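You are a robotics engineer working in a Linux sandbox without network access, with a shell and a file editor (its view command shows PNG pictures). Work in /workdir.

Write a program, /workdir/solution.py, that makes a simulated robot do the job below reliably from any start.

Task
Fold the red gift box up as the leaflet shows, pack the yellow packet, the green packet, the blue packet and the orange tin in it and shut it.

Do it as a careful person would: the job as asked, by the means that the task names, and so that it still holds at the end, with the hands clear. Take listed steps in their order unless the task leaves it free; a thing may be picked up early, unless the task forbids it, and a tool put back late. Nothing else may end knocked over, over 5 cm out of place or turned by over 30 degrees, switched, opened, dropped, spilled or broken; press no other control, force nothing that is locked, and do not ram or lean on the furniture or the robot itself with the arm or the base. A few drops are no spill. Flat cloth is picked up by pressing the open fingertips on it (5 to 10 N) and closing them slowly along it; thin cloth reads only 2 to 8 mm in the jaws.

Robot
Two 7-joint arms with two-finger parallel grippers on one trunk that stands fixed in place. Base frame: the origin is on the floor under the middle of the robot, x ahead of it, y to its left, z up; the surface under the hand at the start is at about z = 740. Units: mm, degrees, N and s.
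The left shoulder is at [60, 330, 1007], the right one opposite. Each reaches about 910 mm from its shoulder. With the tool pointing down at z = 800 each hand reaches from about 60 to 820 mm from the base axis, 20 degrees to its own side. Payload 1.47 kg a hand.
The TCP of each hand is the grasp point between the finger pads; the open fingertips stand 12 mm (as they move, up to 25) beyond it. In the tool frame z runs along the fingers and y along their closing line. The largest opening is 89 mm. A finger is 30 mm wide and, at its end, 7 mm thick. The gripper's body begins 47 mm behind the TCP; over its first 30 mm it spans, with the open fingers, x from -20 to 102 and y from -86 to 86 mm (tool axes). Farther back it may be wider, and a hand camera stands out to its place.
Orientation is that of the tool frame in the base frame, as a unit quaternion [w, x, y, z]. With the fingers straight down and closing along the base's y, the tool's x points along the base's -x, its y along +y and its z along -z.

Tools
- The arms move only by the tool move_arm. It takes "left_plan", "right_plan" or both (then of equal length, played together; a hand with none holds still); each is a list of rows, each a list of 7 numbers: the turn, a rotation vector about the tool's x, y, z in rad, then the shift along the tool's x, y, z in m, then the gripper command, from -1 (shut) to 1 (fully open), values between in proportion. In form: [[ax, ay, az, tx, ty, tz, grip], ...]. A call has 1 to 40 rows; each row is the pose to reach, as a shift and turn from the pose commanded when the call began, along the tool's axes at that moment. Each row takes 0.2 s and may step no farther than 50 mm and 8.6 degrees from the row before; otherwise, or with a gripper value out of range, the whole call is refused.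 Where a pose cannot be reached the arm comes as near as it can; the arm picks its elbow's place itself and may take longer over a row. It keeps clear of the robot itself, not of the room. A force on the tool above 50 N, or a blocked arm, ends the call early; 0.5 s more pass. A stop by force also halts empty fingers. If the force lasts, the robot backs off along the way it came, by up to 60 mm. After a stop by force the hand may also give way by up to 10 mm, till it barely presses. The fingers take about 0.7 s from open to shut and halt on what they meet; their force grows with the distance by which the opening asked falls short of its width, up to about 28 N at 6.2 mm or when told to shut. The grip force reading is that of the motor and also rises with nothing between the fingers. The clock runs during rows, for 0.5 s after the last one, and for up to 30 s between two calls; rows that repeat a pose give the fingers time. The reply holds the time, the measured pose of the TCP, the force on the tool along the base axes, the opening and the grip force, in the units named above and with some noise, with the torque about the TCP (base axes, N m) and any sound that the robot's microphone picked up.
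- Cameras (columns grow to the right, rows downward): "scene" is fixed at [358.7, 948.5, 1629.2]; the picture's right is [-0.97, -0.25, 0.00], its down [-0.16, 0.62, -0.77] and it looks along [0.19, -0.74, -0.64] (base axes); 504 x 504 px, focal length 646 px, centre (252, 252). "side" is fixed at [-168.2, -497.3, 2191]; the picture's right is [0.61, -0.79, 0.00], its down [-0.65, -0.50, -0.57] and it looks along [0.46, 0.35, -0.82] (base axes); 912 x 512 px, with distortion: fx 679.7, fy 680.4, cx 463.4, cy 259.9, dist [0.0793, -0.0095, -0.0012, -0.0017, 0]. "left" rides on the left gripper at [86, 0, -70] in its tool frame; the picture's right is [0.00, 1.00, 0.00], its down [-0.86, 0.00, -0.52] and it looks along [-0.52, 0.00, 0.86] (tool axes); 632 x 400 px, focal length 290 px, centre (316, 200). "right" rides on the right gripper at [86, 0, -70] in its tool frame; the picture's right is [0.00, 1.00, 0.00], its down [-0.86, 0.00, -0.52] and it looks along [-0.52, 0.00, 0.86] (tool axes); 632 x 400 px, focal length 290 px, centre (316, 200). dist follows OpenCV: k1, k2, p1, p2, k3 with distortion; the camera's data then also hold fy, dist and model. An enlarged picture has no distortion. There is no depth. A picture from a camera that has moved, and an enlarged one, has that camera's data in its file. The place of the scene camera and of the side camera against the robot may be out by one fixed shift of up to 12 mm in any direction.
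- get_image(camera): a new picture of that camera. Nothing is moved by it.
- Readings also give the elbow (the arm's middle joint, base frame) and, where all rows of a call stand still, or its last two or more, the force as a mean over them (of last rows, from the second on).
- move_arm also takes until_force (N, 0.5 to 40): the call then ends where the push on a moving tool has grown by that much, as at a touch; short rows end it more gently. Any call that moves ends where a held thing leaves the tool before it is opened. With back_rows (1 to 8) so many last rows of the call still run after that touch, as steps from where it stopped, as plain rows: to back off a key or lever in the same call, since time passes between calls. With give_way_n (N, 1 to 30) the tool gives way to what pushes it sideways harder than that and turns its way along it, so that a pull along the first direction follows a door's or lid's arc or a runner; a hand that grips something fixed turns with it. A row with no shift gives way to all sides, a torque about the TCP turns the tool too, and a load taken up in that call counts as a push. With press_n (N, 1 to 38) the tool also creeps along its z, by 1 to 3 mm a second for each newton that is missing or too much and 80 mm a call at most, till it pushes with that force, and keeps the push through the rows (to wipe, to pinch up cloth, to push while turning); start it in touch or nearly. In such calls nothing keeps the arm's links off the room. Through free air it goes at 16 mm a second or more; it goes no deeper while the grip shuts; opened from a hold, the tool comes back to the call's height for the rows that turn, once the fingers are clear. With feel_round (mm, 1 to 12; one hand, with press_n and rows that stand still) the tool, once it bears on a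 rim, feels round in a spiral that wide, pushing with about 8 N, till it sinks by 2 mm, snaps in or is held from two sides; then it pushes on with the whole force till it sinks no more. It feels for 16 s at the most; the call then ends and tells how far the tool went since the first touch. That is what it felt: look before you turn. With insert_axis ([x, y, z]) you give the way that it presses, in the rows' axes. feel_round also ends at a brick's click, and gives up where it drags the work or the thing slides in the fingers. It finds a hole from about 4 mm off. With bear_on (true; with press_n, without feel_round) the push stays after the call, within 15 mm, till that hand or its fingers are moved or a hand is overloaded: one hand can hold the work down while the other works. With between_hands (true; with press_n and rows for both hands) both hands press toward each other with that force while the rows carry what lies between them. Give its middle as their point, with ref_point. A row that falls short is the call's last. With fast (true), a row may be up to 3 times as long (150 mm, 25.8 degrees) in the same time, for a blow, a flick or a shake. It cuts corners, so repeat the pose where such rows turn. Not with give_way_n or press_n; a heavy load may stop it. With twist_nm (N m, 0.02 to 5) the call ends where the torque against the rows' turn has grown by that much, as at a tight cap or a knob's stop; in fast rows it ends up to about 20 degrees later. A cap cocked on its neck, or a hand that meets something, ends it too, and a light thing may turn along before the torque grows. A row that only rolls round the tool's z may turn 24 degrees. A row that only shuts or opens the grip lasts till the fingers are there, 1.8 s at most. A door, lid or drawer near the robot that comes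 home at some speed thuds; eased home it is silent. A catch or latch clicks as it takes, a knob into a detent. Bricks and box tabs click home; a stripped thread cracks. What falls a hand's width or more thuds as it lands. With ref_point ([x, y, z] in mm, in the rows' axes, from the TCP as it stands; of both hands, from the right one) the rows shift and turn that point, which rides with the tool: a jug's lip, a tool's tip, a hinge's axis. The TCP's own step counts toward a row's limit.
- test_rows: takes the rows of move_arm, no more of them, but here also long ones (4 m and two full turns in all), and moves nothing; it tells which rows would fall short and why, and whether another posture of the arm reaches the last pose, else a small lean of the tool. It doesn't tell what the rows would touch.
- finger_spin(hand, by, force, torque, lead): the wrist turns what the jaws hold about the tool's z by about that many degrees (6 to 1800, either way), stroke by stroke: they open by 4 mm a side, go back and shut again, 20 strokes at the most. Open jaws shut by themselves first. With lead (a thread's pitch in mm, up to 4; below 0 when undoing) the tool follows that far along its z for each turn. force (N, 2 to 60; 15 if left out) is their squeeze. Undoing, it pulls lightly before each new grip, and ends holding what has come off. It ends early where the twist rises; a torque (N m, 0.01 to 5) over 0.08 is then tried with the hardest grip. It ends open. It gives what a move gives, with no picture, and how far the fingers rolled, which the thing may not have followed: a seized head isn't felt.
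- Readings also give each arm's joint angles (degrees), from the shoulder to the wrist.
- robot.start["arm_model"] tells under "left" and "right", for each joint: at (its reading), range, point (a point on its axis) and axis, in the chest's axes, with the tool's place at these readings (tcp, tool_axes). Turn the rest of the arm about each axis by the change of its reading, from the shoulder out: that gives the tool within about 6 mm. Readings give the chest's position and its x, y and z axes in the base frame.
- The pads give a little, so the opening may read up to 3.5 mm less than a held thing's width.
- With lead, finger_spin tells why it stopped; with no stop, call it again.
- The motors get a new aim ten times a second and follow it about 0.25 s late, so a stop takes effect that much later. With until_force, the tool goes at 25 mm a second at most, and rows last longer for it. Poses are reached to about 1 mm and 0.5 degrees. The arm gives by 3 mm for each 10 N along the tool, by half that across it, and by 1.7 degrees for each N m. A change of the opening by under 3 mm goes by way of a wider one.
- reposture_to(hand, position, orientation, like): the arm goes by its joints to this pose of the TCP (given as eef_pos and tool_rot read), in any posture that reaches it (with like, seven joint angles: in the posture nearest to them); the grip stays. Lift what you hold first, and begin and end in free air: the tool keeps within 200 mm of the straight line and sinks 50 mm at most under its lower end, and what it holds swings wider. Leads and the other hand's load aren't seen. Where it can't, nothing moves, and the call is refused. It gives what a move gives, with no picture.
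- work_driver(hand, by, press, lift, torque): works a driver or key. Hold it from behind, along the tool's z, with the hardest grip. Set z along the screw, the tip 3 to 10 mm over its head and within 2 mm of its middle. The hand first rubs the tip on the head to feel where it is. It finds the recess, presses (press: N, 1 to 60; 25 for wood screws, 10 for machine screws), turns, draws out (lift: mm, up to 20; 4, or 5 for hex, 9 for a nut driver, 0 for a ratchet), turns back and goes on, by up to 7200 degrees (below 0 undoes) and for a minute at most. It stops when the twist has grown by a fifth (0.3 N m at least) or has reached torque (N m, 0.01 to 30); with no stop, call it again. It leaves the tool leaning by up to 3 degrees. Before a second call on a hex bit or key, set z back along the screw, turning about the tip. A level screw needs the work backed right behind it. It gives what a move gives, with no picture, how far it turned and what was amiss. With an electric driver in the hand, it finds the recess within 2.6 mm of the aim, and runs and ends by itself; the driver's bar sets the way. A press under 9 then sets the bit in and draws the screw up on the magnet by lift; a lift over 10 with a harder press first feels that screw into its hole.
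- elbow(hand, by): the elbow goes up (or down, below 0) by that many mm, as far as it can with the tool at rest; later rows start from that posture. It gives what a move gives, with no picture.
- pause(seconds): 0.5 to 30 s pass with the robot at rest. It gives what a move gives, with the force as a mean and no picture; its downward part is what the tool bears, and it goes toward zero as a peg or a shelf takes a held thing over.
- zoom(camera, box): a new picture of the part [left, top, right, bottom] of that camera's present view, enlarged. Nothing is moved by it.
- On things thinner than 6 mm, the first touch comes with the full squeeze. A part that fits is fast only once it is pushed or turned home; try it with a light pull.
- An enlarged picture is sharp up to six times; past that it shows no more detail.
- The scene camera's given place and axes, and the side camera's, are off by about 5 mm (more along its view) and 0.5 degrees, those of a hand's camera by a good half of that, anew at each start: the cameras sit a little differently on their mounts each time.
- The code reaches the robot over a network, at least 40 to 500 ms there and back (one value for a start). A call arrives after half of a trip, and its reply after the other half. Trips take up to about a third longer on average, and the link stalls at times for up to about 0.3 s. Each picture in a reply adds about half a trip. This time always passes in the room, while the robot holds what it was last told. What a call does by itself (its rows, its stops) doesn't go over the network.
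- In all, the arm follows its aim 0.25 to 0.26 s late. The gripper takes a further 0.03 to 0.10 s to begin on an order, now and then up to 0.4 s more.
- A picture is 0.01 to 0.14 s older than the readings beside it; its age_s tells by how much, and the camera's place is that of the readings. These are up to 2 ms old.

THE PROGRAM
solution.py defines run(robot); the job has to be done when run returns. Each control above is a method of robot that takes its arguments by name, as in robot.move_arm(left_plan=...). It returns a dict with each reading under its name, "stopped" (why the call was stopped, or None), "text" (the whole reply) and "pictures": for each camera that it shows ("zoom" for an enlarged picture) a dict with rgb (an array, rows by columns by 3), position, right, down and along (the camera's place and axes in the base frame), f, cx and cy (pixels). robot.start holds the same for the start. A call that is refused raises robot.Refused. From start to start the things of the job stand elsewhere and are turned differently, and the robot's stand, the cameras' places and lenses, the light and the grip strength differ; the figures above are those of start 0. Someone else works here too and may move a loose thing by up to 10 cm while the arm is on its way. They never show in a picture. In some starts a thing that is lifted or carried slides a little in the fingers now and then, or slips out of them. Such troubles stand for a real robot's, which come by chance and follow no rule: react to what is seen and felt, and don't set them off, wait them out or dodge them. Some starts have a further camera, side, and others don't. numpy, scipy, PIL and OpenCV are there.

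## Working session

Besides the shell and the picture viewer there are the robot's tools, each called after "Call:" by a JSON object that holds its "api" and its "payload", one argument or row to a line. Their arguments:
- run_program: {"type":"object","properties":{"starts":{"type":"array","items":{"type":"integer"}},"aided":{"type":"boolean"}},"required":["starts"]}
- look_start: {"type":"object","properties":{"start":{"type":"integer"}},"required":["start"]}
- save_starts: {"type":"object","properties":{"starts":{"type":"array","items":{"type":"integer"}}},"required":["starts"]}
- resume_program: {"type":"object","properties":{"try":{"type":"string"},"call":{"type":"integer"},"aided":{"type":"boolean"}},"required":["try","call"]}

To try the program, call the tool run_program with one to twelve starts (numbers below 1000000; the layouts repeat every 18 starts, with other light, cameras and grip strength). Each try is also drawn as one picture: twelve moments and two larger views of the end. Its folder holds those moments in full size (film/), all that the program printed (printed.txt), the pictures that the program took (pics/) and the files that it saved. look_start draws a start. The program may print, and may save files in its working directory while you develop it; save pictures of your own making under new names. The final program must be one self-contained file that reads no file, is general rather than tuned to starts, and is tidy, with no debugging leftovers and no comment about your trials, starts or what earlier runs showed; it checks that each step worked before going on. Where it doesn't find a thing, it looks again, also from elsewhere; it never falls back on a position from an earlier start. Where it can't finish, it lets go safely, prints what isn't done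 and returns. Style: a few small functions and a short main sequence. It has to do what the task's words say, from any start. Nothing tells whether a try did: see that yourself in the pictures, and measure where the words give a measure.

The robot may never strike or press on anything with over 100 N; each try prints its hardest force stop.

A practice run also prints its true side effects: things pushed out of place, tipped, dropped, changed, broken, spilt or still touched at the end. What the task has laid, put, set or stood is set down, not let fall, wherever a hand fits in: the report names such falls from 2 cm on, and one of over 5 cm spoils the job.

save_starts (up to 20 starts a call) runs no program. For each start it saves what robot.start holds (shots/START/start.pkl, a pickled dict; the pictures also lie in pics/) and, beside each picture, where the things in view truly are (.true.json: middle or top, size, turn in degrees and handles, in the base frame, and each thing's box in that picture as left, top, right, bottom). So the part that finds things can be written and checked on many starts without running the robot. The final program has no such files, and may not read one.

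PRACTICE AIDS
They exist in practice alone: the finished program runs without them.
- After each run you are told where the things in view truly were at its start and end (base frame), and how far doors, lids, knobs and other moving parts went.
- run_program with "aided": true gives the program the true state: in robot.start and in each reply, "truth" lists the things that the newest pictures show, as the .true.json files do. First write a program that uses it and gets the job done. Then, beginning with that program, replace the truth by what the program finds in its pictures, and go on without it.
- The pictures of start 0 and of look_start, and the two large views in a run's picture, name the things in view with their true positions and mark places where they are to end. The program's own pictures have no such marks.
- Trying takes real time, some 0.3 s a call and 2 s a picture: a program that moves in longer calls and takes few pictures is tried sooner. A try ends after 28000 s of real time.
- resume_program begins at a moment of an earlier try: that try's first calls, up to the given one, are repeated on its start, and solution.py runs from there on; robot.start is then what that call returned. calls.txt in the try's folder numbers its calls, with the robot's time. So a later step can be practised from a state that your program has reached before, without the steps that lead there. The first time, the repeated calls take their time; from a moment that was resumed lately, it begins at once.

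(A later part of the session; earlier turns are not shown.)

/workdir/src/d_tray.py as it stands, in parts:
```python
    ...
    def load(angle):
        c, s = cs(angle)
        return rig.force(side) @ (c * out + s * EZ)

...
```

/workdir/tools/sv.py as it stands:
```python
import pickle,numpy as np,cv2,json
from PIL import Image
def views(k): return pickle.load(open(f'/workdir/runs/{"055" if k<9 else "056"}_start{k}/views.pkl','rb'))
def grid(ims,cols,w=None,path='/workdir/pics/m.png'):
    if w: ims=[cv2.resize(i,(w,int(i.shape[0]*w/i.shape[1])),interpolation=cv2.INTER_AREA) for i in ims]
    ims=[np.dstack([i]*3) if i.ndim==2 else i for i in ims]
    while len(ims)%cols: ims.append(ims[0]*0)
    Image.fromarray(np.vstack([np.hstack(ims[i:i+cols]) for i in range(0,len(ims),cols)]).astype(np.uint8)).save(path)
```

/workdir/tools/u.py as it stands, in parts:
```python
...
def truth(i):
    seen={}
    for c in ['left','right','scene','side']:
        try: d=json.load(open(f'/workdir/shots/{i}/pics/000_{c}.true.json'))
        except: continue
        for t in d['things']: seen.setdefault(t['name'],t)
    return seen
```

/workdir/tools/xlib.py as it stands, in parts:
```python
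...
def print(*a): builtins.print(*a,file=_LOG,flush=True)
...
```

```bash
cd /workdir && sed -n 150,364p tools/steps.py
```

```text
    go([E(t,dl,D) for t in range(4,37,4)],v=30); b.log('th36',H)
    go([E(t,dl,D) for t in range(30,11,-6)]+[P(85,2,D),P(85,-1,D)],v=30); b.log('open',H)
    go([E(10,dl-1,D,8),(None,)],v=10); b.log('closed',H)
    go([E(t,dl+(t-10)*.15,D,8) for t in (15,20,25,30)],v=30); b.log('th30',H)
    def F(th):
        c,n=cs(th); pre=np.interp(th,[30,50,80],[13,11,5]); lam=np.interp(th,[30,80],[9,0]); g=np.interp(th,[30,80],[68,40]); s=np.interp(th,[55,80],[8,26])
        r=R.from_rotvec(ax*np.radians(lam))*O(sg,yaw)
        return (c0+u*(Rr*c+1.5*n-pre)+Z*(1.5+Rr*n-1.5*c)+r.apply([0,0,s])-jaw(r,u)*g/2,r,g)
    for ths in ((30,35,40,45),(50,55,60),(65,70,75,80)):
        go([F(t) for t in ths],v=30); b.log(f'th{ths[-1]}',H)
def raise_back(b,sg,x=10):
    h=HAND[sg]; H=(h,); go=lambda p,**k:b.go(**{h:p},**k)
    pivot(b,sg,np.array([sg*x,246.5,0]),Yv,41.5,270)
    def G(a1,a2,a3,gap=0,rho=14):
        y,z=lidchain(a1,a2,a3,rho,0); return ((sg*x,y,z),O(sg,270,0,90-a1-a2-a3),gap)
    b.setbox(); go([G(0,0,82),(None,),(None,)],v=50); b.log('pinched',H)
    go([G(*a) for a in ((1,8,74),(4,16,65),(12,24,52),(28,28,40),(50,28,30),(70,28,22),(90,28,15))],v=100); b.zoom('side',(0,80,100),70); b.log('up')
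    b.note(b.robot.pause(seconds=6))
    go([G(*a) for a in ((75,26,35),(60,24,58),(45,22,82),(28,20,108))],v=100); b.zoom('side',(0,80,100),70); b.log('twisted')
    b.note(b.robot.pause(seconds=5))
    go([G(*a) for a in ((38,18,85),(47,16,60))],v=100); b.log('rest'); back_out(b,sg,30,60); b.log('released')
def cam(b,sg,tag=''):
    b.pic(HAND[sg]); b.log('cam '+tag,(HAND[sg],))
def lidframe(a1,a2):
    """top crease, up and inward axes of the lid"""
    y,z=lidchain(a1,a2,0,0,0); c,n=cs(a1+a2); return np.array([0,y,z]),np.array([0,c,n]),np.array([0,-n,c])
def inlid(sg,a,out,yaw=270):
    return R.from_rotvec([np.radians(a-90),0,0])*O(sg,yaw,out)
def grab_wing(b,sg,K,a):
    h=HAND[sg]; go=lambda p,**k:b.go(**{h:p},**k); c,n=cs(a); r=inlid(sg,a,45,90); d=r.apply([0,0,-1]); p=K+[sg*100,0,0]-53*np.array([0,c,n])
    go(turn(b,sg,180,(sg*190,-10,150),50)+turn(b,sg,90,p+d*90,50)[-1:]+[(p+d*70,r),(p,r)],w=42); go([(None,None,0),(None,),(None,)]); b.log('wing held')
def pinch_top(b,sg,K,a,x=42):
    h=HAND[sg]; H=(h,); go=lambda p,**k:b.go(**{h:p},**k); c,n=cs(a); es,en=np.array([0,c,n]),np.array([0,-n,c]); r=inlid(sg,a,12)
    def Q(s,n,gap): return (K+[sg*x,0,0]+es*s+en*n-jaw(r,en)*gap/2,r,gap)
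    go([Q(50,22,42),Q(25,22,42)],w=42); b.log('over',H)
    go([Q(10,24,42),Q(-7,26,40)],v=40); b.log('95',H)
    go([Q(-19,24,32),Q(-28,18,22)],v=40); b.log('140',H)
    go([Q(-27,1.5,0),(None,),(None,)],v=40); b.log('pinched')
def held_lid(b,sg,depth=25):
    h=HAND[sg]; p=b.tip(h); r=b.B.inv()*b.meas(h)[1]; en=jaw(r,[0,-1,0]); ex=np.array([1,0,0.]); ex=unit(ex-en*(ex@en)); es=np.cross(ex,en); es*=np.sign(es[2])
    return p-ex*p[0]+es*depth-en*1.5,ex,es,en
def sweep_wing(b,sg,top=168,dwell=6,extra=9):
    h=HAND[sg]; go=lambda p,**k:b.go(**{h:p},**k); K,ex,es,en=held_lid(b,-sg); a=np.degrees(np.arctan2(es[2],es[1])); r=inlid(sg,a,45,90)
    print('lid',K,a,np.degrees(ex[1]))
    def P(t,w=30,k=13.5,lead=5,more=0):
        c,n=cs(t); u=sg*ex*c+en*n; m=sg*ex*n-en*c
        return (K+sg*97*ex-58*es+w*u+(k-lead)*m-en*more,r,0)
    go([P(0,70,25,0),P(0,34,25,0)],w=42)
    for ths in ((0,15,30,45,60,75,90),np.linspace(105,top,4)):
        go([P(t,np.interp(t,[30,90],[34,30])) for t in ths],v=50); b.log(f'wing {ths[-1]}')
    b.zoom('side',(0,100,100),70); b.log('top'); b.note(b.robot.pause(seconds=dwell))
    go([P(t,lead=0) for t in np.linspace(top-10,60,5)]+[P(60,40,40)],v=80); b.log('wing done')
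def swap_top(b,sg,x=42):
    h=HAND[sg]; go=lambda p,**k:b.go(**{h:p},**k); K,ex,es,en=held_lid(b,-sg); a=np.degrees(np.arctan2(es[2],es[1])); r=inlid(sg,a,12)
    p=K+ex*sg*x+en*1.5-es*25
    go([(b.tip(h,True)+[sg*30,-20,20],)]); go(turn(b,sg,270,(sg*190,60,220),36)+[(p+es*45+ex*sg*30,r),(p+es*40,r),(p,r)],w=42); b.log('straddle')
    go([(None,None,0),(None,),(None,)]); b.log('both hold')
def close_lid(b,sg,x=20):
    h=HAND[sg]; go=lambda p,**k:b.go(**{h:p},**k); r=O(sg,270,10)
    def P(a,bw=90,d=105,off=8):
        y,z=lidchain(bw,a-bw,0,0,0); c,n=cs(a); return (np.array([sg*x,y,z])+np.array([0,c,n])*(d-128.5)+np.array([0,n,-c])*off,r,0)
    def T(bw,l,dy=15):
        y,z=lidchain(bw,l,0,0,0); return ((sg*x,y+dy,z-22),r,0)
    go(turn(b,sg,270,(sg*x,205,200))+[((sg*x,205,125),r)]); b.log('behind')
    go([T(39,22),T(50,27),T(62,30)],v=80); b.log('92')
    go([P(105,75,off=11),P(118,88,off=8)],v=60); b.log('118')
    go([P(130,off=7)],v=60); b.zoom('side',(0,0,60),70); b.log('130')
    go([P(140,off=6),P(146,off=5.5)],v=40); b.zoom('side',(0,0,60),70); b.log('148')
    back_out(b,-sg,0,70); b.log('holder gone')
    for a in (156,164,172,180):
        go([P(a,off=5)],v=30); b.zoom('side',(0,0,60),70); b.log(str(a))
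    go([P(184,off=4)],v=30); b.log('184'); b.note(b.robot.pause(seconds=3)); up(b,sg,120); b.log('shut')
def press_ridge(b,sg,x=45,depth=11):
    h=HAND[sg]; go=lambda p,**k:b.go(**{h:p},**k); r=O(sg,270,12,-25); up(b,sg)
    go(turn(b,sg,270,(sg*x,-80,110))+[((sg*x,-63,66),r)],w=42); go([((sg*x,-63,45),)],v=15,until_force=3); b.log('touch',(h,))
    go([(b.tip(h,True)-Z*depth,),(None,)],v=20); b.log('ridge',(h,))
def held_flap(b,sg,rho=14):
    h=HAND[sg]; p=b.tip(h); r=b.B.inv()*b.meas(h)[1]; m=jaw(r,[0,1,0]); f=unit(np.cross(m,[1,0,0])); f*=np.sign(f[2])
    return p*[0,1,1]-f*rho,np.degrees(np.arctan2(f[2],f[1]))
def sweep2(b,sg,K,a,top=165,dwell=6,s=-44):
    h=HAND[sg]; go=lambda p,**k:b.go(**{h:p},**k); c,n=cs(a); ex,es,en=np.array([1.,0,0]),np.array([0,c,n]),np.array([0,-n,c]); r=inlid(sg,a,45,90)
    def P(t,w=34,away=0,load=1):
        c,n=cs(t); u=sg*ex*c+en*n; m=sg*ex*n-en*c; k=max(10.6*n+6.5*abs(c),4.6*n+13.2*abs(c))+1.5
        return (K+sg*97*ex+s*es+w*u+(k+away)*m+load*(-sg*5*n*ex+np.interp(t,[0,60,100,165],[8,9,3,-7])*en),r,0)
    go(turn(b,sg,90,(sg*200,K[1],170),0)+[P(0,70,12,0),P(0,34,12,0)],w=42)
    for ths in ((0,15,30,45),(60,75,90),(105,120,135),(150,top)):
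        go([P(t) for t in ths],v=50); b.log(f'wing {ths[-1]}')
    b.zoom('side',(0,100,100),70); b.log('top'); b.note(b.robot.pause(seconds=dwell))
    go([P(t,load=0) for t in range(150,74,-15)]+[P(75,40,30,0)],v=80); b.log('wing done')
def swap_flap(b,sg,K,f,x=55,out=25,rho=16):
    h=HAND[sg]; go=lambda p,**k:b.go(**{h:p},**k); c,n=cs(f); r=inlid(sg,f,out); p=K+[sg*x,c*rho,n*rho]; d=r.apply([0,0,-1])
    go(turn(b,sg,270,(sg*210,40,230),30)+[(p+d*60,r),(p,r)],w=42); b.log('straddle'); go([(None,None,0),(None,),(None,)]); b.log('both hold')
def grab_up_wing(b,sg,K,a):
    h=HAND[sg]; go=lambda p,**k:b.go(**{h:p},**k); c,n=cs(a); es,en=np.array([0,c,n]),np.array([0,-n,c]); r=inlid(sg,a+52,0,0); d=r.apply([0,0,-1])
    p=K+[sg*95,0,0]-72*es+20*en
    go(turn(b,sg,0,(sg*150,20,190),34)+[(p+d*60,r),(p,r)],w=42); b.log('at wing'); go([(None,None,0),(None,),(None,)]); b.log('wing held')
def roll_flap(b,sg,K,a,x=30):
    h=HAND[sg]; H=(h,); go=lambda p,**k:b.go(**{h:p},**k); c,n=cs(a); es,en=np.array([0,c,n]),np.array([0,-n,c]); r=inlid(sg,a,12)
    def Q(s,n,gap): return (K+[sg*x,0,0]+es*s+en*n-jaw(r,en)*gap/2,r,gap)
    go([Q(50,22,42),Q(25,22,42)],w=42); b.log('over',H)
    go([Q(10,24,42),Q(-7,26,40)],v=40); b.log('95',H)
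    go([Q(-19,24,32),Q(-28,18,22)],v=40); b.log('140',H)
    go([Q(-30,15,16),(None,),(None,)],v=40); b.log('rolled'); b.note(b.robot.pause(seconds=7)); b.log('dwelt')
    go([Q(-25,30,40),Q(0,40,55),Q(40,40,55)],v=60); b.log('released')
def ease_flap(b,sg,x=20,to=69):
    h=HAND[sg]; go=lambda p,**k:b.go(**{h:p},**k); r=inlid(sg,140,8); d=r.apply([0,0,-1]); f=np.array([0,*cs(140)])
    def Kc(a1,a2): return np.array([sg*x,*lidchain(a1,a2,0,0,0)])
    p=Kc(40,22)+28*np.array([0,*cs(166)])-12*f
    go(turn(b,sg,270,(sg*150,40,230),38)+[(p+d*60,r),(p,r)],w=42); b.log('straddle')
    go([(Kc(42,22)+16*f,r,0),(None,),(None,)],v=30); b.log('pinched')
    go([(Kc(140-to-22,22)+16*f,r)],v=50); b.log('eased'); b.note(b.robot.pause(seconds=4)); b.log('dwelt')
    go([(Kc(40,22)+16*f,r)],v=50); back_out(b,sg,38,50); b.log('released')
def horn(sg,lean,depth,x=45):
    r=O(sg,0,0,-lean); c,n=cs(lean); piv=np.array([sg*x,-70.5,52]) if lean>14 else np.array([sg*x,-60.8,54.4]); k=-2.5 if lean>14 else -12.5
    return (piv+k*np.array([0,c,n])-Z*depth,r,0)
def close2(b,sg,x=50):
    h=HAND[sg]; o=HAND[-sg]; go=lambda p,**k:b.go(**{h:p},**k); og=lambda p,**k:b.go(**{o:p},**k); r=O(sg,270,15)
    up(b,-sg); fresh(b,-sg,(-sg*45,-90,160),0,0,-15); og([horn(-sg,28,-10)],w=42); og([horn(-sg,28,10)],v=15,until_force=3); b.log('touch',(o,)); og([horn(-sg,28,8),(None,)],v=20); b.log('ridge',(o,))
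    def P(a,bw=90,d=105,off=8):
        y,z=lidchain(bw,a-bw,0,0,0); c,n=cs(a); return (np.array([sg*x,y,z])+np.array([0,c,n])*(d-128.5)+np.array([0,n,-c])*(off+1),r,0)
    def T(bw,l,dy=15):
        y,z=lidchain(bw,l,0,0,0); return ((sg*x,y+dy,z-22),r,0)
    go(turn(b,sg,270,(sg*x,205,200))+[((sg*x,205,125),r)]); b.log('behind')
    go([T(39,22),T(50,27),T(62,30),P(105,75,off=11),P(118,88,off=8),P(130,off=7),P(140,off=6),P(148,off=6)],v=60); look(b,(0,-60,70),40); b.log('148')
    for lean in (20,12,3): og([horn(-sg,lean,8),(None,)],w=15); b.log(f'lean {lean}')
    for a in (154,160,167):
        go([P(a,off=5),(None,)],v=20); b.log(str(a))
    look(b,(0,-60,70),40); og([horn(-sg,3,-10),horn(-sg,20,-40)],v=40); b.log('holder gone')
    for a in (174,180,184):
        go([P(a,off=4),(None,)],v=20); b.log(str(a))
    b.note(b.robot.pause(seconds=3)); up(b,sg,120); b.log('shut')
def fresh(b,sg,tip,yaw,out=0,back=0,gap=0):
    h=HAND[sg]; r=b.B*O(sg,yaw,out,back); p=b.O+b.B.apply(tip)-r.apply([0,0,tip_len(gap)]); w=p-r.apply([0,0,200])
    az=np.degrees(np.arctan2(330+sg*w[1],w[0]-60)); x=r.apply([1,0,0]); y=(np.degrees(np.arctan2(sg*x[1],-x[0]))+30)%360-30
    q=r.as_quat(); t=b.r['time']; j=b.r[h+'_joint angles']
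    if abs(gap-b.gap[h])>1: b.go(**{h:[(None,None,gap)]})
    b.note(b.robot.reposture_to(hand=h,position=p.tolist(),orientation=[q[3],*q[:3]],like=[az,5,0,110,0,75,az+y-180])); b.cmd[h]=(p,r)
    print('fresh',h,j,'->',b.r[h+'_joint angles'],'like',round(az),round(az+y-180),round(b.r['time']-t,1),'s err',b.meas(h)[0]-p,[l for l in b.r['text'].split('\n') if not l.startswith(('time','left_','right_','chest','truth'))])
def G(sg,x,a1,a2,a3,gap=0,rho=14,out=0):
    y,z=lidchain(a1,a2,a3,rho,0); return ((sg*x,y,z),inlid(sg,a1+a2+a3,out),gap)
def raise2(b,sg,x=10):
    h=HAND[sg]; H=(h,); go=lambda p,**k:b.go(**{h:p},**k)
    pivot(b,sg,np.array([sg*x,246.5,0]),Yv,41.5,270)
    b.setbox(); go([G(sg,x,0,0,82),(None,),(None,)],v=50); b.log('pinched',H)
    go([G(sg,x,*a) for a in ((1,8,74),(4,16,65),(12,24,52),(28,26,36),(50,24,22),(70,22,10),(90,20,0))],v=100); b.log('up')
    b.note(b.robot.pause(seconds=5))
    go([G(sg,x,*a) for a in ((70,18,0),(46,18,0))],v=100); b.log('rest')
def deep(b,sg,x,bw=46,l=18,enter=False,depth=21):
    h=HAND[sg]; H=(h,); go=lambda p,**k:b.go(**{h:p},**k); a=bw+l; K=np.array([sg*x,*lidchain(bw,l,0,0,0)]); es,en=np.array([0,*cs(a)]),np.array([0,*cs(a+90)]); r=inlid(sg,a+8,10)
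    if enter: fresh(b,sg,K+es*70+en*14+[sg*12,0,0],270,10,90-a-8,46)
    else: go([(None,None,46),(None,)]); b.log('opened',H)
    go([(K+es*14+en*5,r,46),(K-es*depth+en,r,46)],v=60); b.log('straddle',H)
    go([(K-es*depth,inlid(sg,a,10),0),(None,),(None,)],v=30); b.log('deep',H)
def sweep3(b,sg,top=160,dwell=5):
    h=HAND[sg]; go=lambda p,**k:b.go(**{h:p},**k); K,ex,es,en=held_lid(b,-sg,21); K=K+en*1.5; a=np.degrees(np.arctan2(es[2],es[1])); r=inlid(sg,a,45,90)
    print('lid',K,a,np.degrees(ex[1]))
    def P(t,w=30,k=13.5,lead=5):
        c,n=cs(t); u=sg*ex*c+en*n; m=sg*ex*n-en*c
        return (K+sg*97*ex-58*es+w*u+(k-lead)*m,r,0)
    fresh(b,sg,P(0,85,25,0)[0]+es*40,90,45,90-a)
    go([P(0,70,25,0),P(0,34,25,0)],w=42)
    for ths in ((0,15,30,45),(60,75,90),np.linspace(105,top,4)):
        go([P(t,np.interp(t,[30,90],[34,30])) for t in ths],v=50); b.log(f'wing {ths[-1]}')
    b.zoom('side',(0,100,100),70); b.log('top'); b.note(b.robot.pause(seconds=dwell))
    go([P(t,lead=0) for t in np.linspace(top-10,60,5)]+[P(60,40,40)],v=80); b.log('wing done'); go([(P(60,50,80)[0]+es*40,)])
def twist(b,sg,x=0,bw=46,l=18):
    h=HAND[sg]; H=(h,); go=lambda p,**k:b.go(**{h:p},**k); g=lambda *a,**k:G(sg,x,*a,out=8,**k)
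    go([(None,None,30),(None,)]); b.log('opened',H); go([g(bw,l,8,30)],v=60); go([g(bw,l,8),(None,),(None,)]); b.log('flap',H)
    go([g(*a) for a in ((36,16,45),(26,13,85),(16,10,120),(10,8,137))],v=100); b.log('twisted'); b.zoom('side',(0,100,50),80)
    b.note(b.robot.pause(seconds=5))
    go([g(*a) for a in ((20,14,112),(38,18,90),(60,20,72))],v=100); b.log('raised'); b.note(b.robot.pause(seconds=2)); go([g(44,20,80)],v=100); back_out(b,sg,38,50); b.log('released')
def DP(sg,x,bw,l,depth=21,gap=0,n=0):
    a=bw+l; K=np.array([sg*x,*lidchain(bw,l,0,0,0)]); return (K-depth*np.array([0,*cs(a)])+n*np.array([0,*cs(a+90)]),inlid(sg,a,10),gap)
def take_over(b,sg,x,depth,from_side=True):
    h=HAND[sg]; go=lambda p,**k:b.go(**{h:p},**k); K,ex,es,en=held_lid(b,-sg,21); K=K+en*1.5; a=np.degrees(np.arctan2(es[2],es[1])); r=inlid(sg,a,10)
    fresh(b,sg,K+ex*sg*150+es*20,270,10,90-a,36)
    go([(K+ex*sg*x+es*14,r),(K+ex*sg*x-es*depth,r)],v=80); b.log('straddle'); go([(None,None,0),(None,),(None,)]); b.log('both hold')
def twist2(b,sg,x):
    h=HAND[sg]; H=(h,); go=lambda p,**k:b.go(**{h:p},**k); g=lambda *a,**k:G(sg,x,*a,out=8,**k)
    go([g(*a) for a in ((36,18,45),(26,14,85),(16,10,120),(10,8,137))],v=100); b.log('twisted'); b.zoom('side',(0,100,50),80)
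    b.note(b.robot.pause(seconds=5))
    go([g(*a) for a in ((20,14,112),(38,18,90),(60,20,72))],v=100); b.log('raised'); b.note(b.robot.pause(seconds=2)); go([g(44,20,80)],v=100); back_out(b,sg,38,50); b.log('released')
def lift_lid(b,sg,tilt=20,out=38):
    h=HAND[sg]; o=HAND[-sg]; r=O(sg,270,out); p0,r0=b.tip(o,True),b.rot(o); piv=np.array([0,-70.5,0])
    def T(t): q=R.from_rotvec([np.radians(t),0,0]); return q,piv-q.apply(piv)
    def W(t): q,d=T(t); return (q.apply(p0)+d,q*r0)
    def F(t,bw,l,away=0,back=0):
        q,d=T(t); a=t+bw+l; c,n=cs(a); K=q.apply([0,*lidchain(bw,l,0,0,0)])+d
        return (K+[sg*(86+away),0,0]+(12-22*n)*np.array([0,c,n])+(30*max(c,0)+14*n+back)*np.array([0,n,-c]),r,0)
    b.go(**{o:[W(tilt/2),W(tilt)]},w=20); b.log('tilted')
    fresh(b,sg,F(tilt,0,0,60)[0]+Z*60,270,out); b.go(**{h:[F(tilt,0,0,40,14),F(tilt,0,0,0,14)]},v=80); b.log('under')
    b.go(**{h:[F(tilt,0,0),F(tilt/2,16,3),F(0,32,6)],o:[W(tilt),W(tilt/2),W(0)]},v=60,w=12); b.zoom('side',(0,150,80),70); b.log('flat')
    b.go(**{h:[F(0,*a) for a in ((46,8),(60,10),(75,12),(90,14),(90,24),(90,33))]},v=80); b.zoom('side',(0,80,100),70); b.log('up'); b.note(b.robot.pause(seconds=5))
    b.go(**{h:[F(0,*a) for a in ((80,24),(65,20),(50,16))]+[F(0,42,14,0,10),F(0,42,14,50,10)]},v=100); b.log('rest')
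def deep2(b,sg,x,bw=46,l=18,depth=21):
    h=HAND[sg]; H=(h,); go=lambda p,**k:b.go(**{h:p},**k)
    go([DP(sg,150,bw,l,-25,60),DP(sg,x,bw,l,-15,60),DP(sg,x,bw,l,depth,60)],v=100); b.log('straddle',H)
    go([DP(sg,x,bw,l,depth),(None,),(None,)],v=30); b.log('deep',H)
def close3(b,sg,x=50):
    h=HAND[sg]; o=HAND[-sg]; go=lambda p,**k:b.go(**{h:p},**k); og=lambda p,**k:b.go(**{o:p},**k); r=O(sg,270,15)
    up(b,-sg); fresh(b,-sg,(-sg*45,-90,120),0,0,-20); og([horn(-sg,28,-10)],w=42); og([horn(-sg,28,10)],v=15,until_force=3); b.log('touch',(o,)); og([horn(-sg,28,13),(None,)],v=20); b.log('ridge',(o,))
    def P(a,bw=90,d=105,off=8):
        y,z=lidchain(bw,a-bw,0,0,0); c,n=cs(a); return (np.array([sg*x,y,z])+np.array([0,c,n])*(d-128.5)+np.array([0,n,-c])*(off+1),r,0)
    def T(bw,l,dy=15):
        y,z=lidchain(bw,l,0,0,0); return ((sg*x,y+dy,z-22),r,0)
    go(turn(b,sg,270,(sg*x,255,200))+[((sg*x,255,50),r)]); b.log('behind')
    go([T(15,12),T(25,16),T(39,20),T(50,24),T(62,28)],v=80); b.log('90')
    go([P(105,75,off=11),P(118,88,off=8),P(130,off=7),P(140,off=6),P(148,off=6)],v=60); look(b,(0,-60,70),40); b.log('148')
    for lean in (20,12,3): og([horn(-sg,lean,10),(None,)],w=15); b.log(f'lean {lean}')
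    for a in (154,160,167):
        go([P(a,off=5),(None,)],v=20); b.log(str(a))
    look(b,(0,-60,70),40); og([horn(-sg,3,-10),horn(-sg,20,-40)],v=40); b.log('holder gone')
    for a in (174,180,184):
        go([P(a,off=4),(None,)],v=20); b.log(str(a))
    b.note(b.robot.pause(seconds=3)); go([(b.tip(h,True)+Z*12,),(None,)],v=20); b.log('eased off'); go([(b.tip(h,True)+[0,-60,90],)]); b.log('shut')
```

```bash
cd /workdir && grep -n "def lidchain" -A6 tools/steps.py; grep -n "^def O\b\|^def O(" -A3 tools/steps.py; ls runs | tail -8; cat runs/054_start0/log.txt | cut -c1-210 | grep -v "^fresh\|^zoom" | head -70
```

```text
128:def lidchain(a1,a2,a3,rho,off=1.5):
129-    p=np.array([69,1.5]); t=0
130-    for a,l in ((a1,49),(a2,128.5),(a3,rho)):
131-        t+=a; c,n=cs(t); p=p+l*np.array([c,n])
132-    return p+off*np.array([n,-c])
133-Yv=np.array([0,1.,0])
134-def grab_wall(b,sg,x=25,out=35):
3:def O(sg,yaw,out=0,back=0):
4-    """orientation of the hand on side sg; yaw 0..325 in its own sense; lean outward and toward +Y"""
5-    return ori(-sg*yaw,(sg*out,back))
6-def cs(t): return np.cos(np.radians(t)),np.sin(np.radians(t))
056_start17
056_start9
057_start11
057_start2
058_start11
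059_start14
060_start14
061_start17
start t=334 l:(-168.7 -20.4 148.6) F(-0.3 -0.1 -0.3) g85 r:(76.5 103.4 102.4) F(-0.2 0.1 -0.3) g0 | RBE=88 RS=89 LS=89 LFE=90 LBE=86 RFE=90 WT=77 | box (0.0 0.0 1.0) -90.0 0
grabbed t=343 r:(23.1 -65.4 24.3) F(0.3 1.0 -0.9) g10 | RBE=88 RS=89 LS=89 LFE=90 LBE=86 RFE=90 WT=77 IW=103 FW=90 | box (0.0 1.0 2.0) -90.0 0
tilted t=345 l:(-168.3 -21.3 148.6) F(-0.6 -0.4 -0.2) g85 r:(23.9 -74.3 23.9) F(0.5 0.1 0.4) g10 | RBE=88 BW=-2 RS=89 LS=89 LFE=90 LBE=86 RFE=90 WT=77 IW=104 FW=90 | box (1.0 -4.0 25.0) -90.0 20
under t=351 l:(-87.2 248.4 68.2) F(-0.4 0.3 0.9) g0 r:(23.9 -74.5 23.9) F(-0.1 0.2 -0.3) g10 | RS=89 LFE=90 RFE=90 WT=77 IW=104 FW=90 | box (1.0 -5.0 25.0) -90.0 20
flat t=354 l:(-86.1 230.5 80.2) F(-1.2 1.6 -0.5) g0 r:(24.8 -66.4 24.2) F(-0.0 -1.4 2.1) g10 | RS=89 L=12 LFE=90 RFE=90 WT=77 IW=104 FW=90 | box (2.0 -0.0 3.0) -91.0 1
up t=359 l:(-86.1 11.4 159.8) F(-0.9 1.9 -0.3) g0 r:(24.9 -66.4 24.2) F(-0.2 -1.5 2.7) g10 | RBE=90 RS=89 L=31 LFE=90 RFE=90 WT=77 IW=104 FW=90 | box (1.0 -0.0 3.0) -90.0 1
rest t=369 l:(-135.8 205.6 113.8) F(-0.9 0.0 0.6) g0 r:(25.3 -65.6 24.2) F(1.7 -1.2 4.7) g10 | RBE=88 RS=89 LS=89 LFE=90 RFE=90 WT=76 IW=104 FW=90 | box (2.0 -0.0 1.0) -90.0 0
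straddle t=372 l:(-40.2 150.5 133.9) F(0.0 0.2 -0.2) g60 | RBE=88 RS=89 L=14 LFE=90 RFE=90 WT=76 IW=104 FW=90 | box (2.0 -0.0 2.0) -90.0 0
deep t=374 l:(-40.0 150.5 133.6) F(0.6 0.2 2.4) g3 | RBE=88 RS=89 L=16 LFE=90 RFE=90 WT=76 IW=104 FW=90 LF=1 | box (2.0 -0.0 1.0) -90.0 0
upright t=376 l:(-39.3 83.2 154.5) F(-1.6 0.0 1.9) g3 r:(25.4 -65.9 24.1) F(-0.7 -0.5 3.2) g10 | RBE=88 RS=89 L=23 LFE=90 RFE=90 WT=76 IW=104 FW=90 | box (2.0 -0.0 1.0) -90.0 0
free t=379 l:(-38.9 83.2 154.5) F(-1.9 0.7 3.6) g3 r:(64.9 -67.9 81.0) F(-0.7 0.1 0.1) g35 | RBE=88 RS=89 L=23 LBE=88 RFE=90 WT=75 IW=104 FW=90 | box (3.0 -0.0 1.0) -90.0 0
lid [ -0.   82.5 175.5] 92.02427961023561 0.09818299298546826
wing 45 t=388 l:(-37.9 80.6 154.1) F(-0.7 -3.8 4.0) g4 r:(128.4 71.2 118.4) F(1.3 4.6 0.3) g0 | RBE=88 BW=68 RS=89 LS=89 RLW=29 L=24 LBE=88 RFE=90 | box (-0.0 -6.0 1.0) -93.0 0
wing 90 t=389 l:(-41.9 80.7 153.4) F(-5.9 -3.4 4.1) g4 r:(112.1 58.9 117.6) F(5.3 3.7 -0.1) g0 | RBE=88 BW=66 RS=89 LS=89 RLW=73 L=25 LBE=88 RFE=90 LF=1 | box (-5.0 -10.0 1.0) -93.0 0
wing 160.0 t=390 l:(-42.2 84.0 153.6) F(-4.4 2.6 1.1) g3 r:(73.0 64.1 116.6) F(3.6 -2.5 -0.1) g0 | RBE=88 BW=65 RS=89 RLW=158 L=26 LBE=88 RFE=90 WT=75 | box (1.0 -2.0 2.0) -89.0 0
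top t=390 l:(-42.2 84.0 153.6) F(-4.4 2.6 1.1) g3 r:(73.0 64.1 116.6) F(3.6 -2.5 -0.1) g0 | RBE=88 BW=65 RS=89 RLW=158 L=26 LBE=88 RFE=90 WT=75 | box (1.0 -2.0 2.0) -89.0 0
wing done t=398 l:(-38.6 82.9 154.1) F(1.0 -0.7 0.5) g3 r:(147.0 68.0 115.8) F(-0.2 0.2 0.0) g0 | RBE=88 BW=68 RS=89 LS=89 RLW=93 L=24 LBE=88 RFE=90 | box (3.0 -2.0 1.0) -90.0 0
straddle t=408 l:(-38.8 82.9 154.3) F(-0.8 0.0 1.3) g3 r:(44.3 81.6 154.2) F(0.5 -1.1 0.8) g36 | RBE=88 BW=68 RS=89 LS=89 RLW=93 L=24 LBE=88 WT=75 | box (3.0 -1.0 1.0) -90.0 0
both hold t=410 l:(-38.8 82.8 154.3) F(-0.1 -0.6 1.8) g3 r:(44.1 82.9 153.5) F(0.4 0.7 1.1) g3 | RBE=88 BW=68 RS=89 LS=89 RLW=93 L=24 LBE=88 WT=75 | box (3.0 -2.0 1.0) -90.0 0
left off t=414 l:(-158.3 81.9 203.9) F(-0.4 -0.2 0.4) g36 r:(44.7 82.9 154.0) F(0.3 0.6 -0.2) g3 | RBE=88 BW=69 RS=89 RLW=93 L=22 LBE=88 WT=75 IW=104 | box (4.0 -1.0 2.0) -90.0 0
lid [  0.   82.1 175. ] 91.64358175709341 0.1783420378893577
wing 45 t=424 l:(-129.0 67.2 117.4) F(-3.6 4.1 -1.3) g0 r:(44.9 80.2 154.1) F(2.3 -4.1 0.8) g3 | RBE=88 BW=69 RS=89 LS=89 RLW=93 L=21 LFE=90 LBE=88 LLW=25 LF=1 | box (8.0 -7.0 1.0) -87.0 0
wing 90 t=425 l:(-108.2 53.2 116.5) F(-4.1 3.0 -0.9) g0 r:(46.3 81.5 153.4) F(3.7 -3.1 2.0) g3 | RBE=88 BW=68 RS=89 LS=89 RLW=93 L=23 LFE=90 LBE=88 LLW=78 LF=1 | box (9.0 -7.0 2.0) -88.0 0
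wing 160.0 t=426 l:(-73.5 64.5 118.0) F(-2.2 -2.5 0.0) g0 r:(48.2 85.4 154.1) F(2.9 2.0 0.9) g3 | RBE=88 BW=68 LS=89 RLW=93 L=24 LFE=90 LBE=88 WT=75 LLW=149 LF=1 | box (7.0 1.0 2.0) -90.0 0
top t=426 l:(-73.5 64.5 118.0) F(-2.2 -2.5 0.0) g0 r:(48.2 85.4 154.1) F(2.9 2.0 0.9) g3 | RBE=88 BW=68 LS=89 RLW=93 L=24 LFE=90 LBE=88 WT=75 LLW=149 LF=1 | box (7.0 1.0 2.0) -90.0 0
wing done t=434 l:(-146.9 65.9 116.3) F(0.2 -0.6 -0.2) g0 r:(44.2 82.8 154.1) F(-0.5 -0.4 -0.1) g3 | RBE=88 BW=70 RS=89 LS=89 RLW=93 L=22 LFE=90 LBE=88 LLW=88 | box (3.0 -1.0 2.0) -90.0 0
straddle t=444 l:(-40.6 81.8 189.7) F(0.0 0.0 -0.5) g36 r:(44.4 82.8 154.2) F(-0.2 -0.7 -0.2) g3 | RBE=88 BW=70 RS=89 LS=89 RLW=93 L=21 LBE=88 WT=75 LLW=88 | box (3.0 -0.0 2.0) -90.0 0
both hold t=446 l:(-39.8 82.6 190.7) F(-1.8 -0.9 3.1) g3 r:(44.8 83.2 154.0) F(1.6 0.9 -0.6) g3 | RBE=88 BW=70 RS=89 LS=89 RLW=93 L=22 LBE=88 WT=75 LLW=88 | box (3.0 -0.0 1.0) -90.0 0
right off t=450 l:(-39.4 82.8 190.7) F(-0.4 0.2 2.9) g3 r:(161.3 81.7 203.4) F(-0.1 0.8 -1.0) g36 | RBE=88 BW=70 RS=89 LS=89 RLW=93 L=22 LBE=88 WT=75 LLW=88 | box (4.0 -0.0 1.0) -90.0 0
rest t=452 l:(-38.7 160.3 167.5) F(-1.1 0.9 3.4) g3 r:(161.2 82.3 204.1) F(-0.2 -0.2 0.1) g36 | RBE=88 BW=45 RS=89 LS=89 RLW=93 L=21 LBE=86 LLW=88 LF=8 | box (4.0 -1.0 2.0) -90.0 0
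grabbed t=459 r:(24.1 -65.1 23.0) F(0.7 -1.8 0.6) g10 | RBE=88 RS=89 L=20 LFE=90 RFE=90 WT=75 IW=105 FW=90 LLW=88 LF=8 | box (0.0 1.0 2.0) -90.0 0
twisted t=463 l:(-40.4 226.3 56.5) F(-1.4 -2.3 -0.2) g3 r:(24.7 -64.9 23.0) F(1.2 1.6 1.3) g10 | BW=8 RS=89 L=10 LFE=90 RFE=90 WT=74 IW=106 FW=90 LLW=88 LF=136 | box (1.0 1.0 2.0) -91.0 0
raised t=471 l:(-40.7 105.0 176.1) F(-2.6 0.7 1.0) g3 r:(25.2 -66.1 23.1) F(1.3 -1.1 -0.1) g10 | RBE=88 RS=89 L=24 LFE=90 RFE=90 WT=74 IW=106 FW=90 LLW=88 LF=72 | box (2.0 -0.0 2.0) -91.0 0
released t=478 l:(-48.5 109.4 189.6) F(-0.7 0.5 -0.7) g38 r:(24.3 -65.9 23.3) F(0.3 -0.2 -0.3) g10 | RBE=88 RS=89 LS=88 LFE=90 RFE=90 WT=74 IW=106 FW=90 LLW=88 LF=79 | box (0.0 0.0 2.0) -90.0 0
step 8 done t=485 l:(-170.9 -0.1 200.3) F(-0.0 -0.2 -0.1) g38 r:(168.3 1.1 199.1) F(0.2 -0.4 -0.6) g36 | RBE=88 RS=89 LS=88 RLW=93 LFE=90 LBE=86 RFE=90 WT=72 IW=106 LLW=88 | box (0.0 0.0 1.0) -90.0 0
   ! touch
touch t=498 r:(44.7 -72.4 50.3) F(-0.6 -0.5 0.5) g0 | RBE=88 BW=23 RS=89 LS=88 LFE=90 RFE=90 WT=72 IW=106 FW=90 LLW=88 | box (0.0 0.0 1.0) -90.0 0
ridge t=500 r:(43.0 -70.6 49.6) F(6.5 -3.1 20.6) g0 | RBE=88 BW=23 RS=89 LS=88 LFE=90 RFE=90 WT=72 IW=106 FW=90 LLW=88 | box (-1.0 1.0 1.0) -90.0 0
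behind t=503 l:(-50.7 256.9 51.2) F(0.2 0.5 0.1) g0 r:(42.8 -70.6 49.5) F(5.7 -1.7 19.6) g0 | RS=89 L=13 LFE=90 RFE=90 WT=72 IW=106 FW=90 LLW=88 LF=98 | box (-2.0 1.0 1.0) -90.0 0
90 t=506 l:(-51.7 107.0 151.1) F(-1.1 -0.1 -0.1) g0 r:(42.4 -70.9 49.4) F(6.1 -2.9 18.9) g0 | RS=89 L=22 LFE=90 LBE=88 RFE=90 WT=72 IW=106 FW=90 LLW=88 LF=79 | box (-2.0 1.0 2.0) -90.0 0
148 t=510 l:(-50.3 -16.2 111.8) F(0.0 0.9 0.6) g0 r:(42.1 -71.0 49.4) F(5.3 -2.4 19.0) g0 | RS=89 LS=88 RLW=93 L=58 RFE=90 WT=72 IW=106 FW=90 LLW=88 LF=79 | box (-2.0 1.0 2.0) -90.0 0
lean 20 t=511 l:(-50.6 -16.0 111.9) F(0.8 1.0 1.0) g0 r:(41.9 -71.2 49.9) F(5.9 -3.3 16.6) g0 | RS=89 LS=88 RLW=93 L=58 RFE=90 WT=72 IW=106 FW=90 LLW=88 LF=79 | box (-2.0 1.0 1.0) -90.0 0
lean 12 t=513 l:(-50.7 -15.7 112.7) F(0.2 2.5 3.2) g0 r:(41.6 -71.8 50.9) F(3.3 -2.2 15.0) g0 | RS=89 LS=88 RLW=93 L=57 RFE=90 WT=72 IW=106 FW=90 LLW=88 LF=83 | box (-2.0 1.0 1.0) -90.0 0
lean 3 t=514 l:(-50.8 -15.9 112.2) F(-1.0 3.3 1.7) g0 r:(41.8 -72.1 52.5) F(3.7 -3.3 14.4) g0 | RS=88 LS=88 RLW=93 L=57 RFE=90 WT=73 IW=106 FW=90 LLW=88 LF=94 | box (-2.0 1.0 1.0) -90.0 0
154 t=516 l:(-50.3 -22.1 101.9) F(-0.7 1.8 1.7) g0 r:(41.7 -72.0 52.5) F(4.2 -3.7 14.9) g0 | RS=88 RLW=93 L=64 LFE=90 RFE=90 WT=73 IW=106 FW=90 LLW=88 LF=100 | box (-2.0 1.0 1.0) -90.0 0
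160 t=517 l:(-50.2 -27.6 91.9) F(0.4 0.3 0.5) g0 r:(41.7 -72.0 52.5) F(3.3 -3.6 15.8) g0 | LS=88 RLW=93 L=70 LFE=90 RFE=90 WT=73 IW=106 FW=90 LLW=88 LF=103 | box (-2.0 1.0 1.0) -90.0 0
167 t=519 l:(-51.1 -31.1 80.9) F(1.0 1.2 2.1) g0 r:(41.6 -71.9 52.5) F(3.0 -3.2 15.4) g0 | LS=88 RLW=93 L=76 LFE=90 RFE=90 WT=73 IW=106 FW=90 LLW=88 LF=101 | box (-2.0 1.0 1.0) -90.0 0
holder gone t=521 l:(-51.4 -31.1 80.7) F(0.4 0.4 1.4) g0 r:(44.9 -71.7 91.7) F(0.3 -0.2 -0.1) g0 | LS=88 RLW=93 L=76 LFE=90 RFE=90 WT=73 IW=106 FW=90 LLW=88 LF=98 | box (-3.0 1.0 1.0) -90.0 0
174 t=522 l:(-51.5 -34.3 66.9) F(-1.1 0.7 0.8) g0 r:(44.6 -71.8 91.6) F(-0.4 0.0 -0.1) g0 | LS=89 L=84 LFE=90 LBE=90 RFE=90 WT=73 IW=106 FW=90 LLW=88 LF=95 | box (-3.0 0.0 1.0) -89.0 0
180 t=524 l:(-51.1 -36.0 55.0) F(0.3 1.2 1.4) g0 r:(44.6 -71.9 91.6) F(0.3 0.4 0.1) g0 | LS=89 L=90 LFE=90 LBE=90 RFE=90 WT=73 IW=106 FW=90 LLW=88 LF=90 | box (-3.0 0.0 1.0) -89.0 0
184 t=525 l:(-50.7 -35.8 49.9) F(-2.0 0.1 5.9) g0 r:(44.6 -71.9 91.6) F(0.2 -0.1 0.1) g0 | LS=90 L=93 LFE=90 LBE=90 RFE=90 WT=73 IW=106 FW=90 LLW=88 LF=88 | box (-3.0 0.0 1.0) -89.0 0
eased off t=530 l:(-50.9 -36.3 60.0) F(0.9 -0.2 0.0) g0 r:(44.6 -71.9 91.6) F(0.4 -0.9 0.2) g0 | LS=90 L=92 LFE=90 LBE=89 RFE=90 WT=73 IW=106 FW=90 LLW=88 LF=87 | box (-3.0 -1.0 1.0) -89.0 0
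shut t=532 l:(-50.9 -95.0 149.7) F(0.1 0.4 0.0) g0 r:(44.6 -71.8 91.6) F(-0.3 0.7 0.3) g0 | RBE=89 RS=90 RLW=93 L=92 LFE=90 RFE=90 WT=73 IW=106 FW=90 LF=87 | box (-3.0 -1.0 1.0) -89.0 0
end t=565 l:(-249.4 -62.2 202.1) F(-0.2 -0.4 0.4) g0 r:(199.8 -59.2 200.8) F(-0.1 0.0 0.5) g0 | RBE=89 RS=90 LS=90 RLW=93 L=92 LFE=90 RFE=90 WT=73 LLW=88 LF=87 | box (-3.0 -1.0 1.0) -89.0 0
```

```bash
cd /workdir && tail -32 runs/061_start17/log.txt | cut -c1-200; tail -3 runs/061_start17/calls.txt | cut -c1-200; cat tools/mont.py tools/prog.py tools/lk
```

```text
  #178 t384 press_ridge:791<lock_front l(-62 -62 54)F(-1 -6 39)g0 r(63 -62 54)F(3 -4 33)g0 IW=86 WT=94 box (-0.4 0.5 0.2) 
  #179 t385 press_ridge:791<lock_front l(-63 -62 54)F(1 0 30)g0 r(63 -62 54)F(2 -3 36)g0  box (-0.4 0.5 0.2) 
  #180 t387 press_ridge:792<lock_front l(-64 -73 81)F(1 0 0)g0 r(70 -70 72)F(-0 1 1)g0  box (5.5 -7.6 0.2) 
  #181 t388 park:455<let_go l(-64 -73 121)F(-0 -0 -1)g0  box (5.5 -7.6 0.2) 
  #183 t391 park:455<let_go r(72 -72 122)F(1 0 -0)g0  box (5.5 -7.6 0.2) 
LOOK #186 t392 let_go:661<lock_front at (501 148 -89) q=1.00 err (-0.1 0.6 -0.1) front wall=90/89 | LFE=90 IW=86 RS=90 RFE=90 FW=89 WT=93 LS=90
  #187 t396 grip_wall:813<fold_back_ear r(24 -67 21)F(-1 -1 1)g40  box (-0.1 0.6 -0.1) 
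  #188 t398 grip_wall:814<fold_back_ear r(24 -66 23)F(0 0 -1)g10 IW=88 box (-0.1 -0.4 -0.1) 
  #189 t405 slide:832<fold_back_ear r(54 -148 24)F(-0 0 0)g10  box (31.3 -82.0 -1.1) 
LOOK #191 t406 fold_back_ear:840<fold_each at (419 114 -90) q=1.00 err (-0.9 0.6 -0.2) | LFE=90 IW=88 RS=90 RFE=90 FW=90 WT=93 LS=90
  #192 t410 sweep_ear:732<fold_back_ear l(-134 106 24)F(1 -0 -0)g0  box (-0.9 0.6 -0.2) 
  #193 t413 sweep_ear:733<fold_back_ear l(-68 41 24)F(-0 -0 -0)g0 LBE=150 box (-0.9 0.6 -0.2) 
  #195 t420 sweep_ear:735<fold_back_ear l(-75 99 24)F(-0 -0 0)g0 LBE=87 box (-0.9 1.6 -0.2) 
  #196 t421 sweep_ear:739<fold_back_ear l(-76 98 101)F(-1 -0 -0)g0  box (-0.9 1.6 -0.2) 
  #197 t423 back_out:824<fold_back_ear r(24 -66 24)F(1 -0 -0)g35 WT=91 box (-0.9 0.6 -0.2) 
  #198 t424 back_out:826<fold_back_ear r(66 -66 81)F(0 1 0)g35  box (-0.9 0.6 -0.2) 
  #199 t425 park:455<let_go l(-77 99 120)F(0 -0 1)g0  box (-0.9 0.6 -0.2) 
  #201 t428 park:455<let_go r(65 -66 119)F(0 -0 0)g35  box (-0.9 0.6 -0.2) 
LOOK #204 t430 let_go:661<fold_back_ear at (420 115 -90) q=1.00 err (-0.4 0.5 0.0) left back ear=85/87 | LFE=90 IW=88 LBE=87 RS=90 RFE=90 FW=89 WT=91 LS=90
  #205 t434 grip_wall:813<fold_back_ear l(-23 -67 23)F(-0 -0 -0)g40  box (-0.4 0.5 0.0) 
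  #206 t436 grip_wall:814<fold_back_ear l(-24 -66 23)F(-0 0 1)g10  box (-1.4 -0.5 0.0) 
LOOK #207 t436 fold_back_ear:840<fold_each at (419 116 -90) q=1.00 err (0.0 0.2 0.2) | LFE=90 IW=90 LBE=87 RS=90 RFE=90 FW=90 WT=91 LS=90
  #208 t440 sweep_ear:732<fold_back_ear r(131 105 24)F(-1 -0 -0)g0  box (0.0 0.2 0.2) 
  #209 t443 sweep_ear:733<fold_back_ear r(67 39 23)F(-1 1 0)g0 RBE=151 box (1.0 0.2 0.2) 
  #211 t450 sweep_ear:735<fold_back_ear r(77 100 24)F(0 -0 0)g0 RBE=87 box (0.0 0.2 0.2) 
  #212 t451 sweep_ear:739<fold_back_ear r(78 100 102)F(-0 -1 0)g0  box (0.0 0.2 0.2) 
  #213 t452 back_out:824<fold_back_ear l(-24 -65 24)F(-1 -1 1)g35 WT=89 box (0.0 0.2 0.2) 
  #214 t454 back_out:826<fold_back_ear l(-64 -67 82)F(0 -0 0)g35  box (0.0 0.2 0.2) 
  #215 t455 park:455<let_go l(-64 -65 122)F(-1 -0 0)g35  box (0.0 0.2 0.2) 
  #217 t457 park:455<let_go r(78 100 122)F(-0 -0 1)g0  box (0.0 0.2 0.2) 
LOOK #220 t459 let_go:661<fold_back_ear at (418 115 -90) q=0.99 err (-1.4 1.3 -0.0) right back ear=84/87 | LFE=90 IW=90 LBE=87 RBE=87 RS=90 RFE=90 FW=89 WT=89 LS=90
DONE
218 458.9 s reposture_to
219 459.0 s get_image
220 459.2 s get_image
import sys,glob,os
from PIL import Image,ImageDraw
a=sys.argv[1:]
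d=sorted(glob.glob('/workdir/runs/*'))[-1]
cols=2; W=632; rot=False
while a and a[0].startswith('-'):
    o=a.pop(0)
    if o=='-r': d=glob.glob('/workdir/runs/%03d_*'%int(a.pop(0)))[0]
    if o=='-c': cols=int(a.pop(0))
    if o=='-w': W=int(a.pop(0))
    if o=='-u': rot=True
fs=[f for f in sorted(glob.glob(d+'/pics/*.png')) if not os.path.basename(f).startswith('000')]
if a and a[0]=='film': fs=sorted(glob.glob(d+'/film/*.png')); a=a[1:]
if a: fs=[fs[int(i)] for i in a]
ims=[]
for f in fs:
    im=Image.open(f).convert('RGB')
    if rot: im=im.rotate(180)
    im=im.point(lambda v:int(255*(v/255)**0.75))
    im=im.resize((W,int(im.height*W/im.width)),Image.LANCZOS); ImageDraw.Draw(im).text((3,3),os.path.basename(f),fill='yellow'); ims.append(im)
rows=[ims[i:i+cols] for i in range(0,len(ims),cols)]
out=Image.new('RGB',(W*min(cols,len(ims)),sum(max(i.height for i in r) for r in rows))); y=0
for r in rows:
    for k,i in enumerate(r): out.paste(i,(k*W,y))
    y+=max(i.height for i in r)
out.save('/workdir/pics/m.png'); print(d,len(fs),out.size)
import glob,sys
sys.path.insert(0,'/workdir/tools')
exec(''.join(open(f).read() for f in sorted(glob.glob('/workdir/src/*.py'))))
from sv import views as saved_views,grid
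from u import truth
np.set_printoptions(suppress=True,precision=1,linewidth=200)
def overlay(v,faces,colour=None,s=1):
    im=cv2.resize(np.uint8(np.clip(v.rgb*255,0,255)),None,fx=s,fy=s,interpolation=cv2.INTER_CUBIC)
    for _,c in v.outlines(faces): cv2.polylines(im,[np.int32(((c+.5)*s-.5)*16)],True,(0,255,255),1,cv2.LINE_AA,4)
    if colour:
        for p in find_edges(v,colour,faces,3)[1]: cv2.circle(im,tuple(np.int32((p+.5)*s)),1,(255,255,0),-1)
    return im
#!/bin/sh
# summary of a run's logs: lk RUN [pattern]
for d in /workdir/runs/$1_start*; do echo "== $(basename $d)"; grep -E "${2:-LOOK|!!|FAIL|DONE}" $d/log.txt | cut -c1-${3:-170}; done
```

```bash
cd /workdir && cat tools/maps.py | head -14; python tools/maps.py; ls -t pics | head -3; python - <<'E'
import json,glob
f=sorted(glob.glob('/workdir/shots/0/**/*.true.json',recursive=True)); print(f)
for t in json.load(open([x for x in f if 'scene' in x][0])):
    if 'gift box ' not in t['name']: print({k:v for k,v in t.items() if k!='box'})
E
```

```text
import sys; sys.path.insert(0,'tools')
from u import *
cam=sys.argv[1]; ims=[]
for i in range(18):
    c=loadpic(f'shots/{i}/pics/000_{cam}.png')
    im=ortho(c,(550,60),-90,(-520,480),(-420,420),0.33,740).copy()
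    im=(255*(im/255.)**.75).astype(np.uint8)
    px=lambda x,y:(int((60-y+520)*.33),int((420-(x-550))*.33))
    for x in (200,400,600,800): cv2.line(im,px(x,600),px(x,-500),(0,255,255),1) if x==400 else None
    cv2.line(im,px(100,0),px(1000,0),(0,255,255),1)
    cv2.putText(im,str(i),(3,14),0,.5,(255,255,0),1); ims.append(im)
Image.fromarray(np.vstack([np.hstack(ims[k:k+6]) for k in (0,6,12)])).save('pics/m.png')
m.png
ob.png
oa.png
['/workdir/shots/0/pics/000_left.true.json', '/workdir/shots/0/pics/000_right.true.json', '/workdir/shots/0/pics/000_scene.true.json', '/workdir/shots/0/pics/000_side.true.json']Traceback (most recent call last):
  File "/workdir/tools/maps.py", line 3, in <module>
    cam=sys.argv[1]; ims=[]
        ~~~~~~~~^^^
IndexError: list index out of range
Traceback (most recent call last):
  File "<stdin>", line 4, in <module>
TypeError: string indices must be integers, not 'str'
```

```bash
cd /workdir && python tools/maps.py scene; python - <<'E'
import json,glob,sys
sys.path.insert(0,'tools')
from u import truth
t=truth(0)
for v in (t.values() if isinstance(t,dict) else t):
    if 'gift box ' not in v['name']: print({k:x for k,x in v.items() if k not in('box',)})
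E
```

```text
{'name': 'red gift box', 'centre': [554.0, 146.0, 741.0], 'size': [203.0, 138.0, 3.0], 'yaw': -91.0, 'tilt': 0, 'foot_top_z': [740.0, 743.0]}
{'name': 'yellow packet', 'centre': [700.0, -90.0, 749.0], 'size': [70.0, 44.0, 18.0], 'yaw': -161.0, 'tilt': 0, 'foot_top_z': [740.0, 758.0]}
{'name': 'green packet', 'centre': [490.0, -92.0, 749.0], 'size': [70.0, 44.0, 18.0], 'yaw': -72.0, 'tilt': 0, 'foot_top_z': [740.0, 758.0]}
{'name': 'blue packet', 'centre': [393.0, -120.0, 749.0], 'size': [70.0, 44.0, 18.0], 'yaw': 62.0, 'tilt': 0, 'foot_top_z': [740.0, 758.0]}
{'name': 'orange tin', 'centre': [686.0, -182.0, 749.0], 'size': [50.0, 50.0, 18.0], 'yaw': 95.0, 'tilt': 0, 'foot_top_z': [740.0, 758.0]}
{'name': 'herb basket', 'centre': [519.0, -275.0, 767.0], 'size': [50.0, 50.0, 55.0], 'yaw': 90.0, 'tilt': 0, 'foot_top_z': [740.0, 795.0]}
{'name': 'spreader disc', 'centre': [414.0, -280.0, 748.0], 'size': [50.0, 50.0, 17.0], 'yaw': 90.0, 'tilt': 0, 'foot_top_z': [740.0, 757.0]}
{'name': 'riser stem', 'centre': [634.0, -285.0, 822.0], 'size': [46.0, 46.0, 165.0], 'yaw': 90.0, 'tilt': 0, 'foot_top_z': [740.0, 905.0]}
{'name': 'red tea plaque', 'centre': [384.0, -390.0, 766.0], 'size': [50.0, 6.0, 44.0], 'yaw': -90.0, 'tilt': 0, 'foot_top_z': [744.0, 788.0]}
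```

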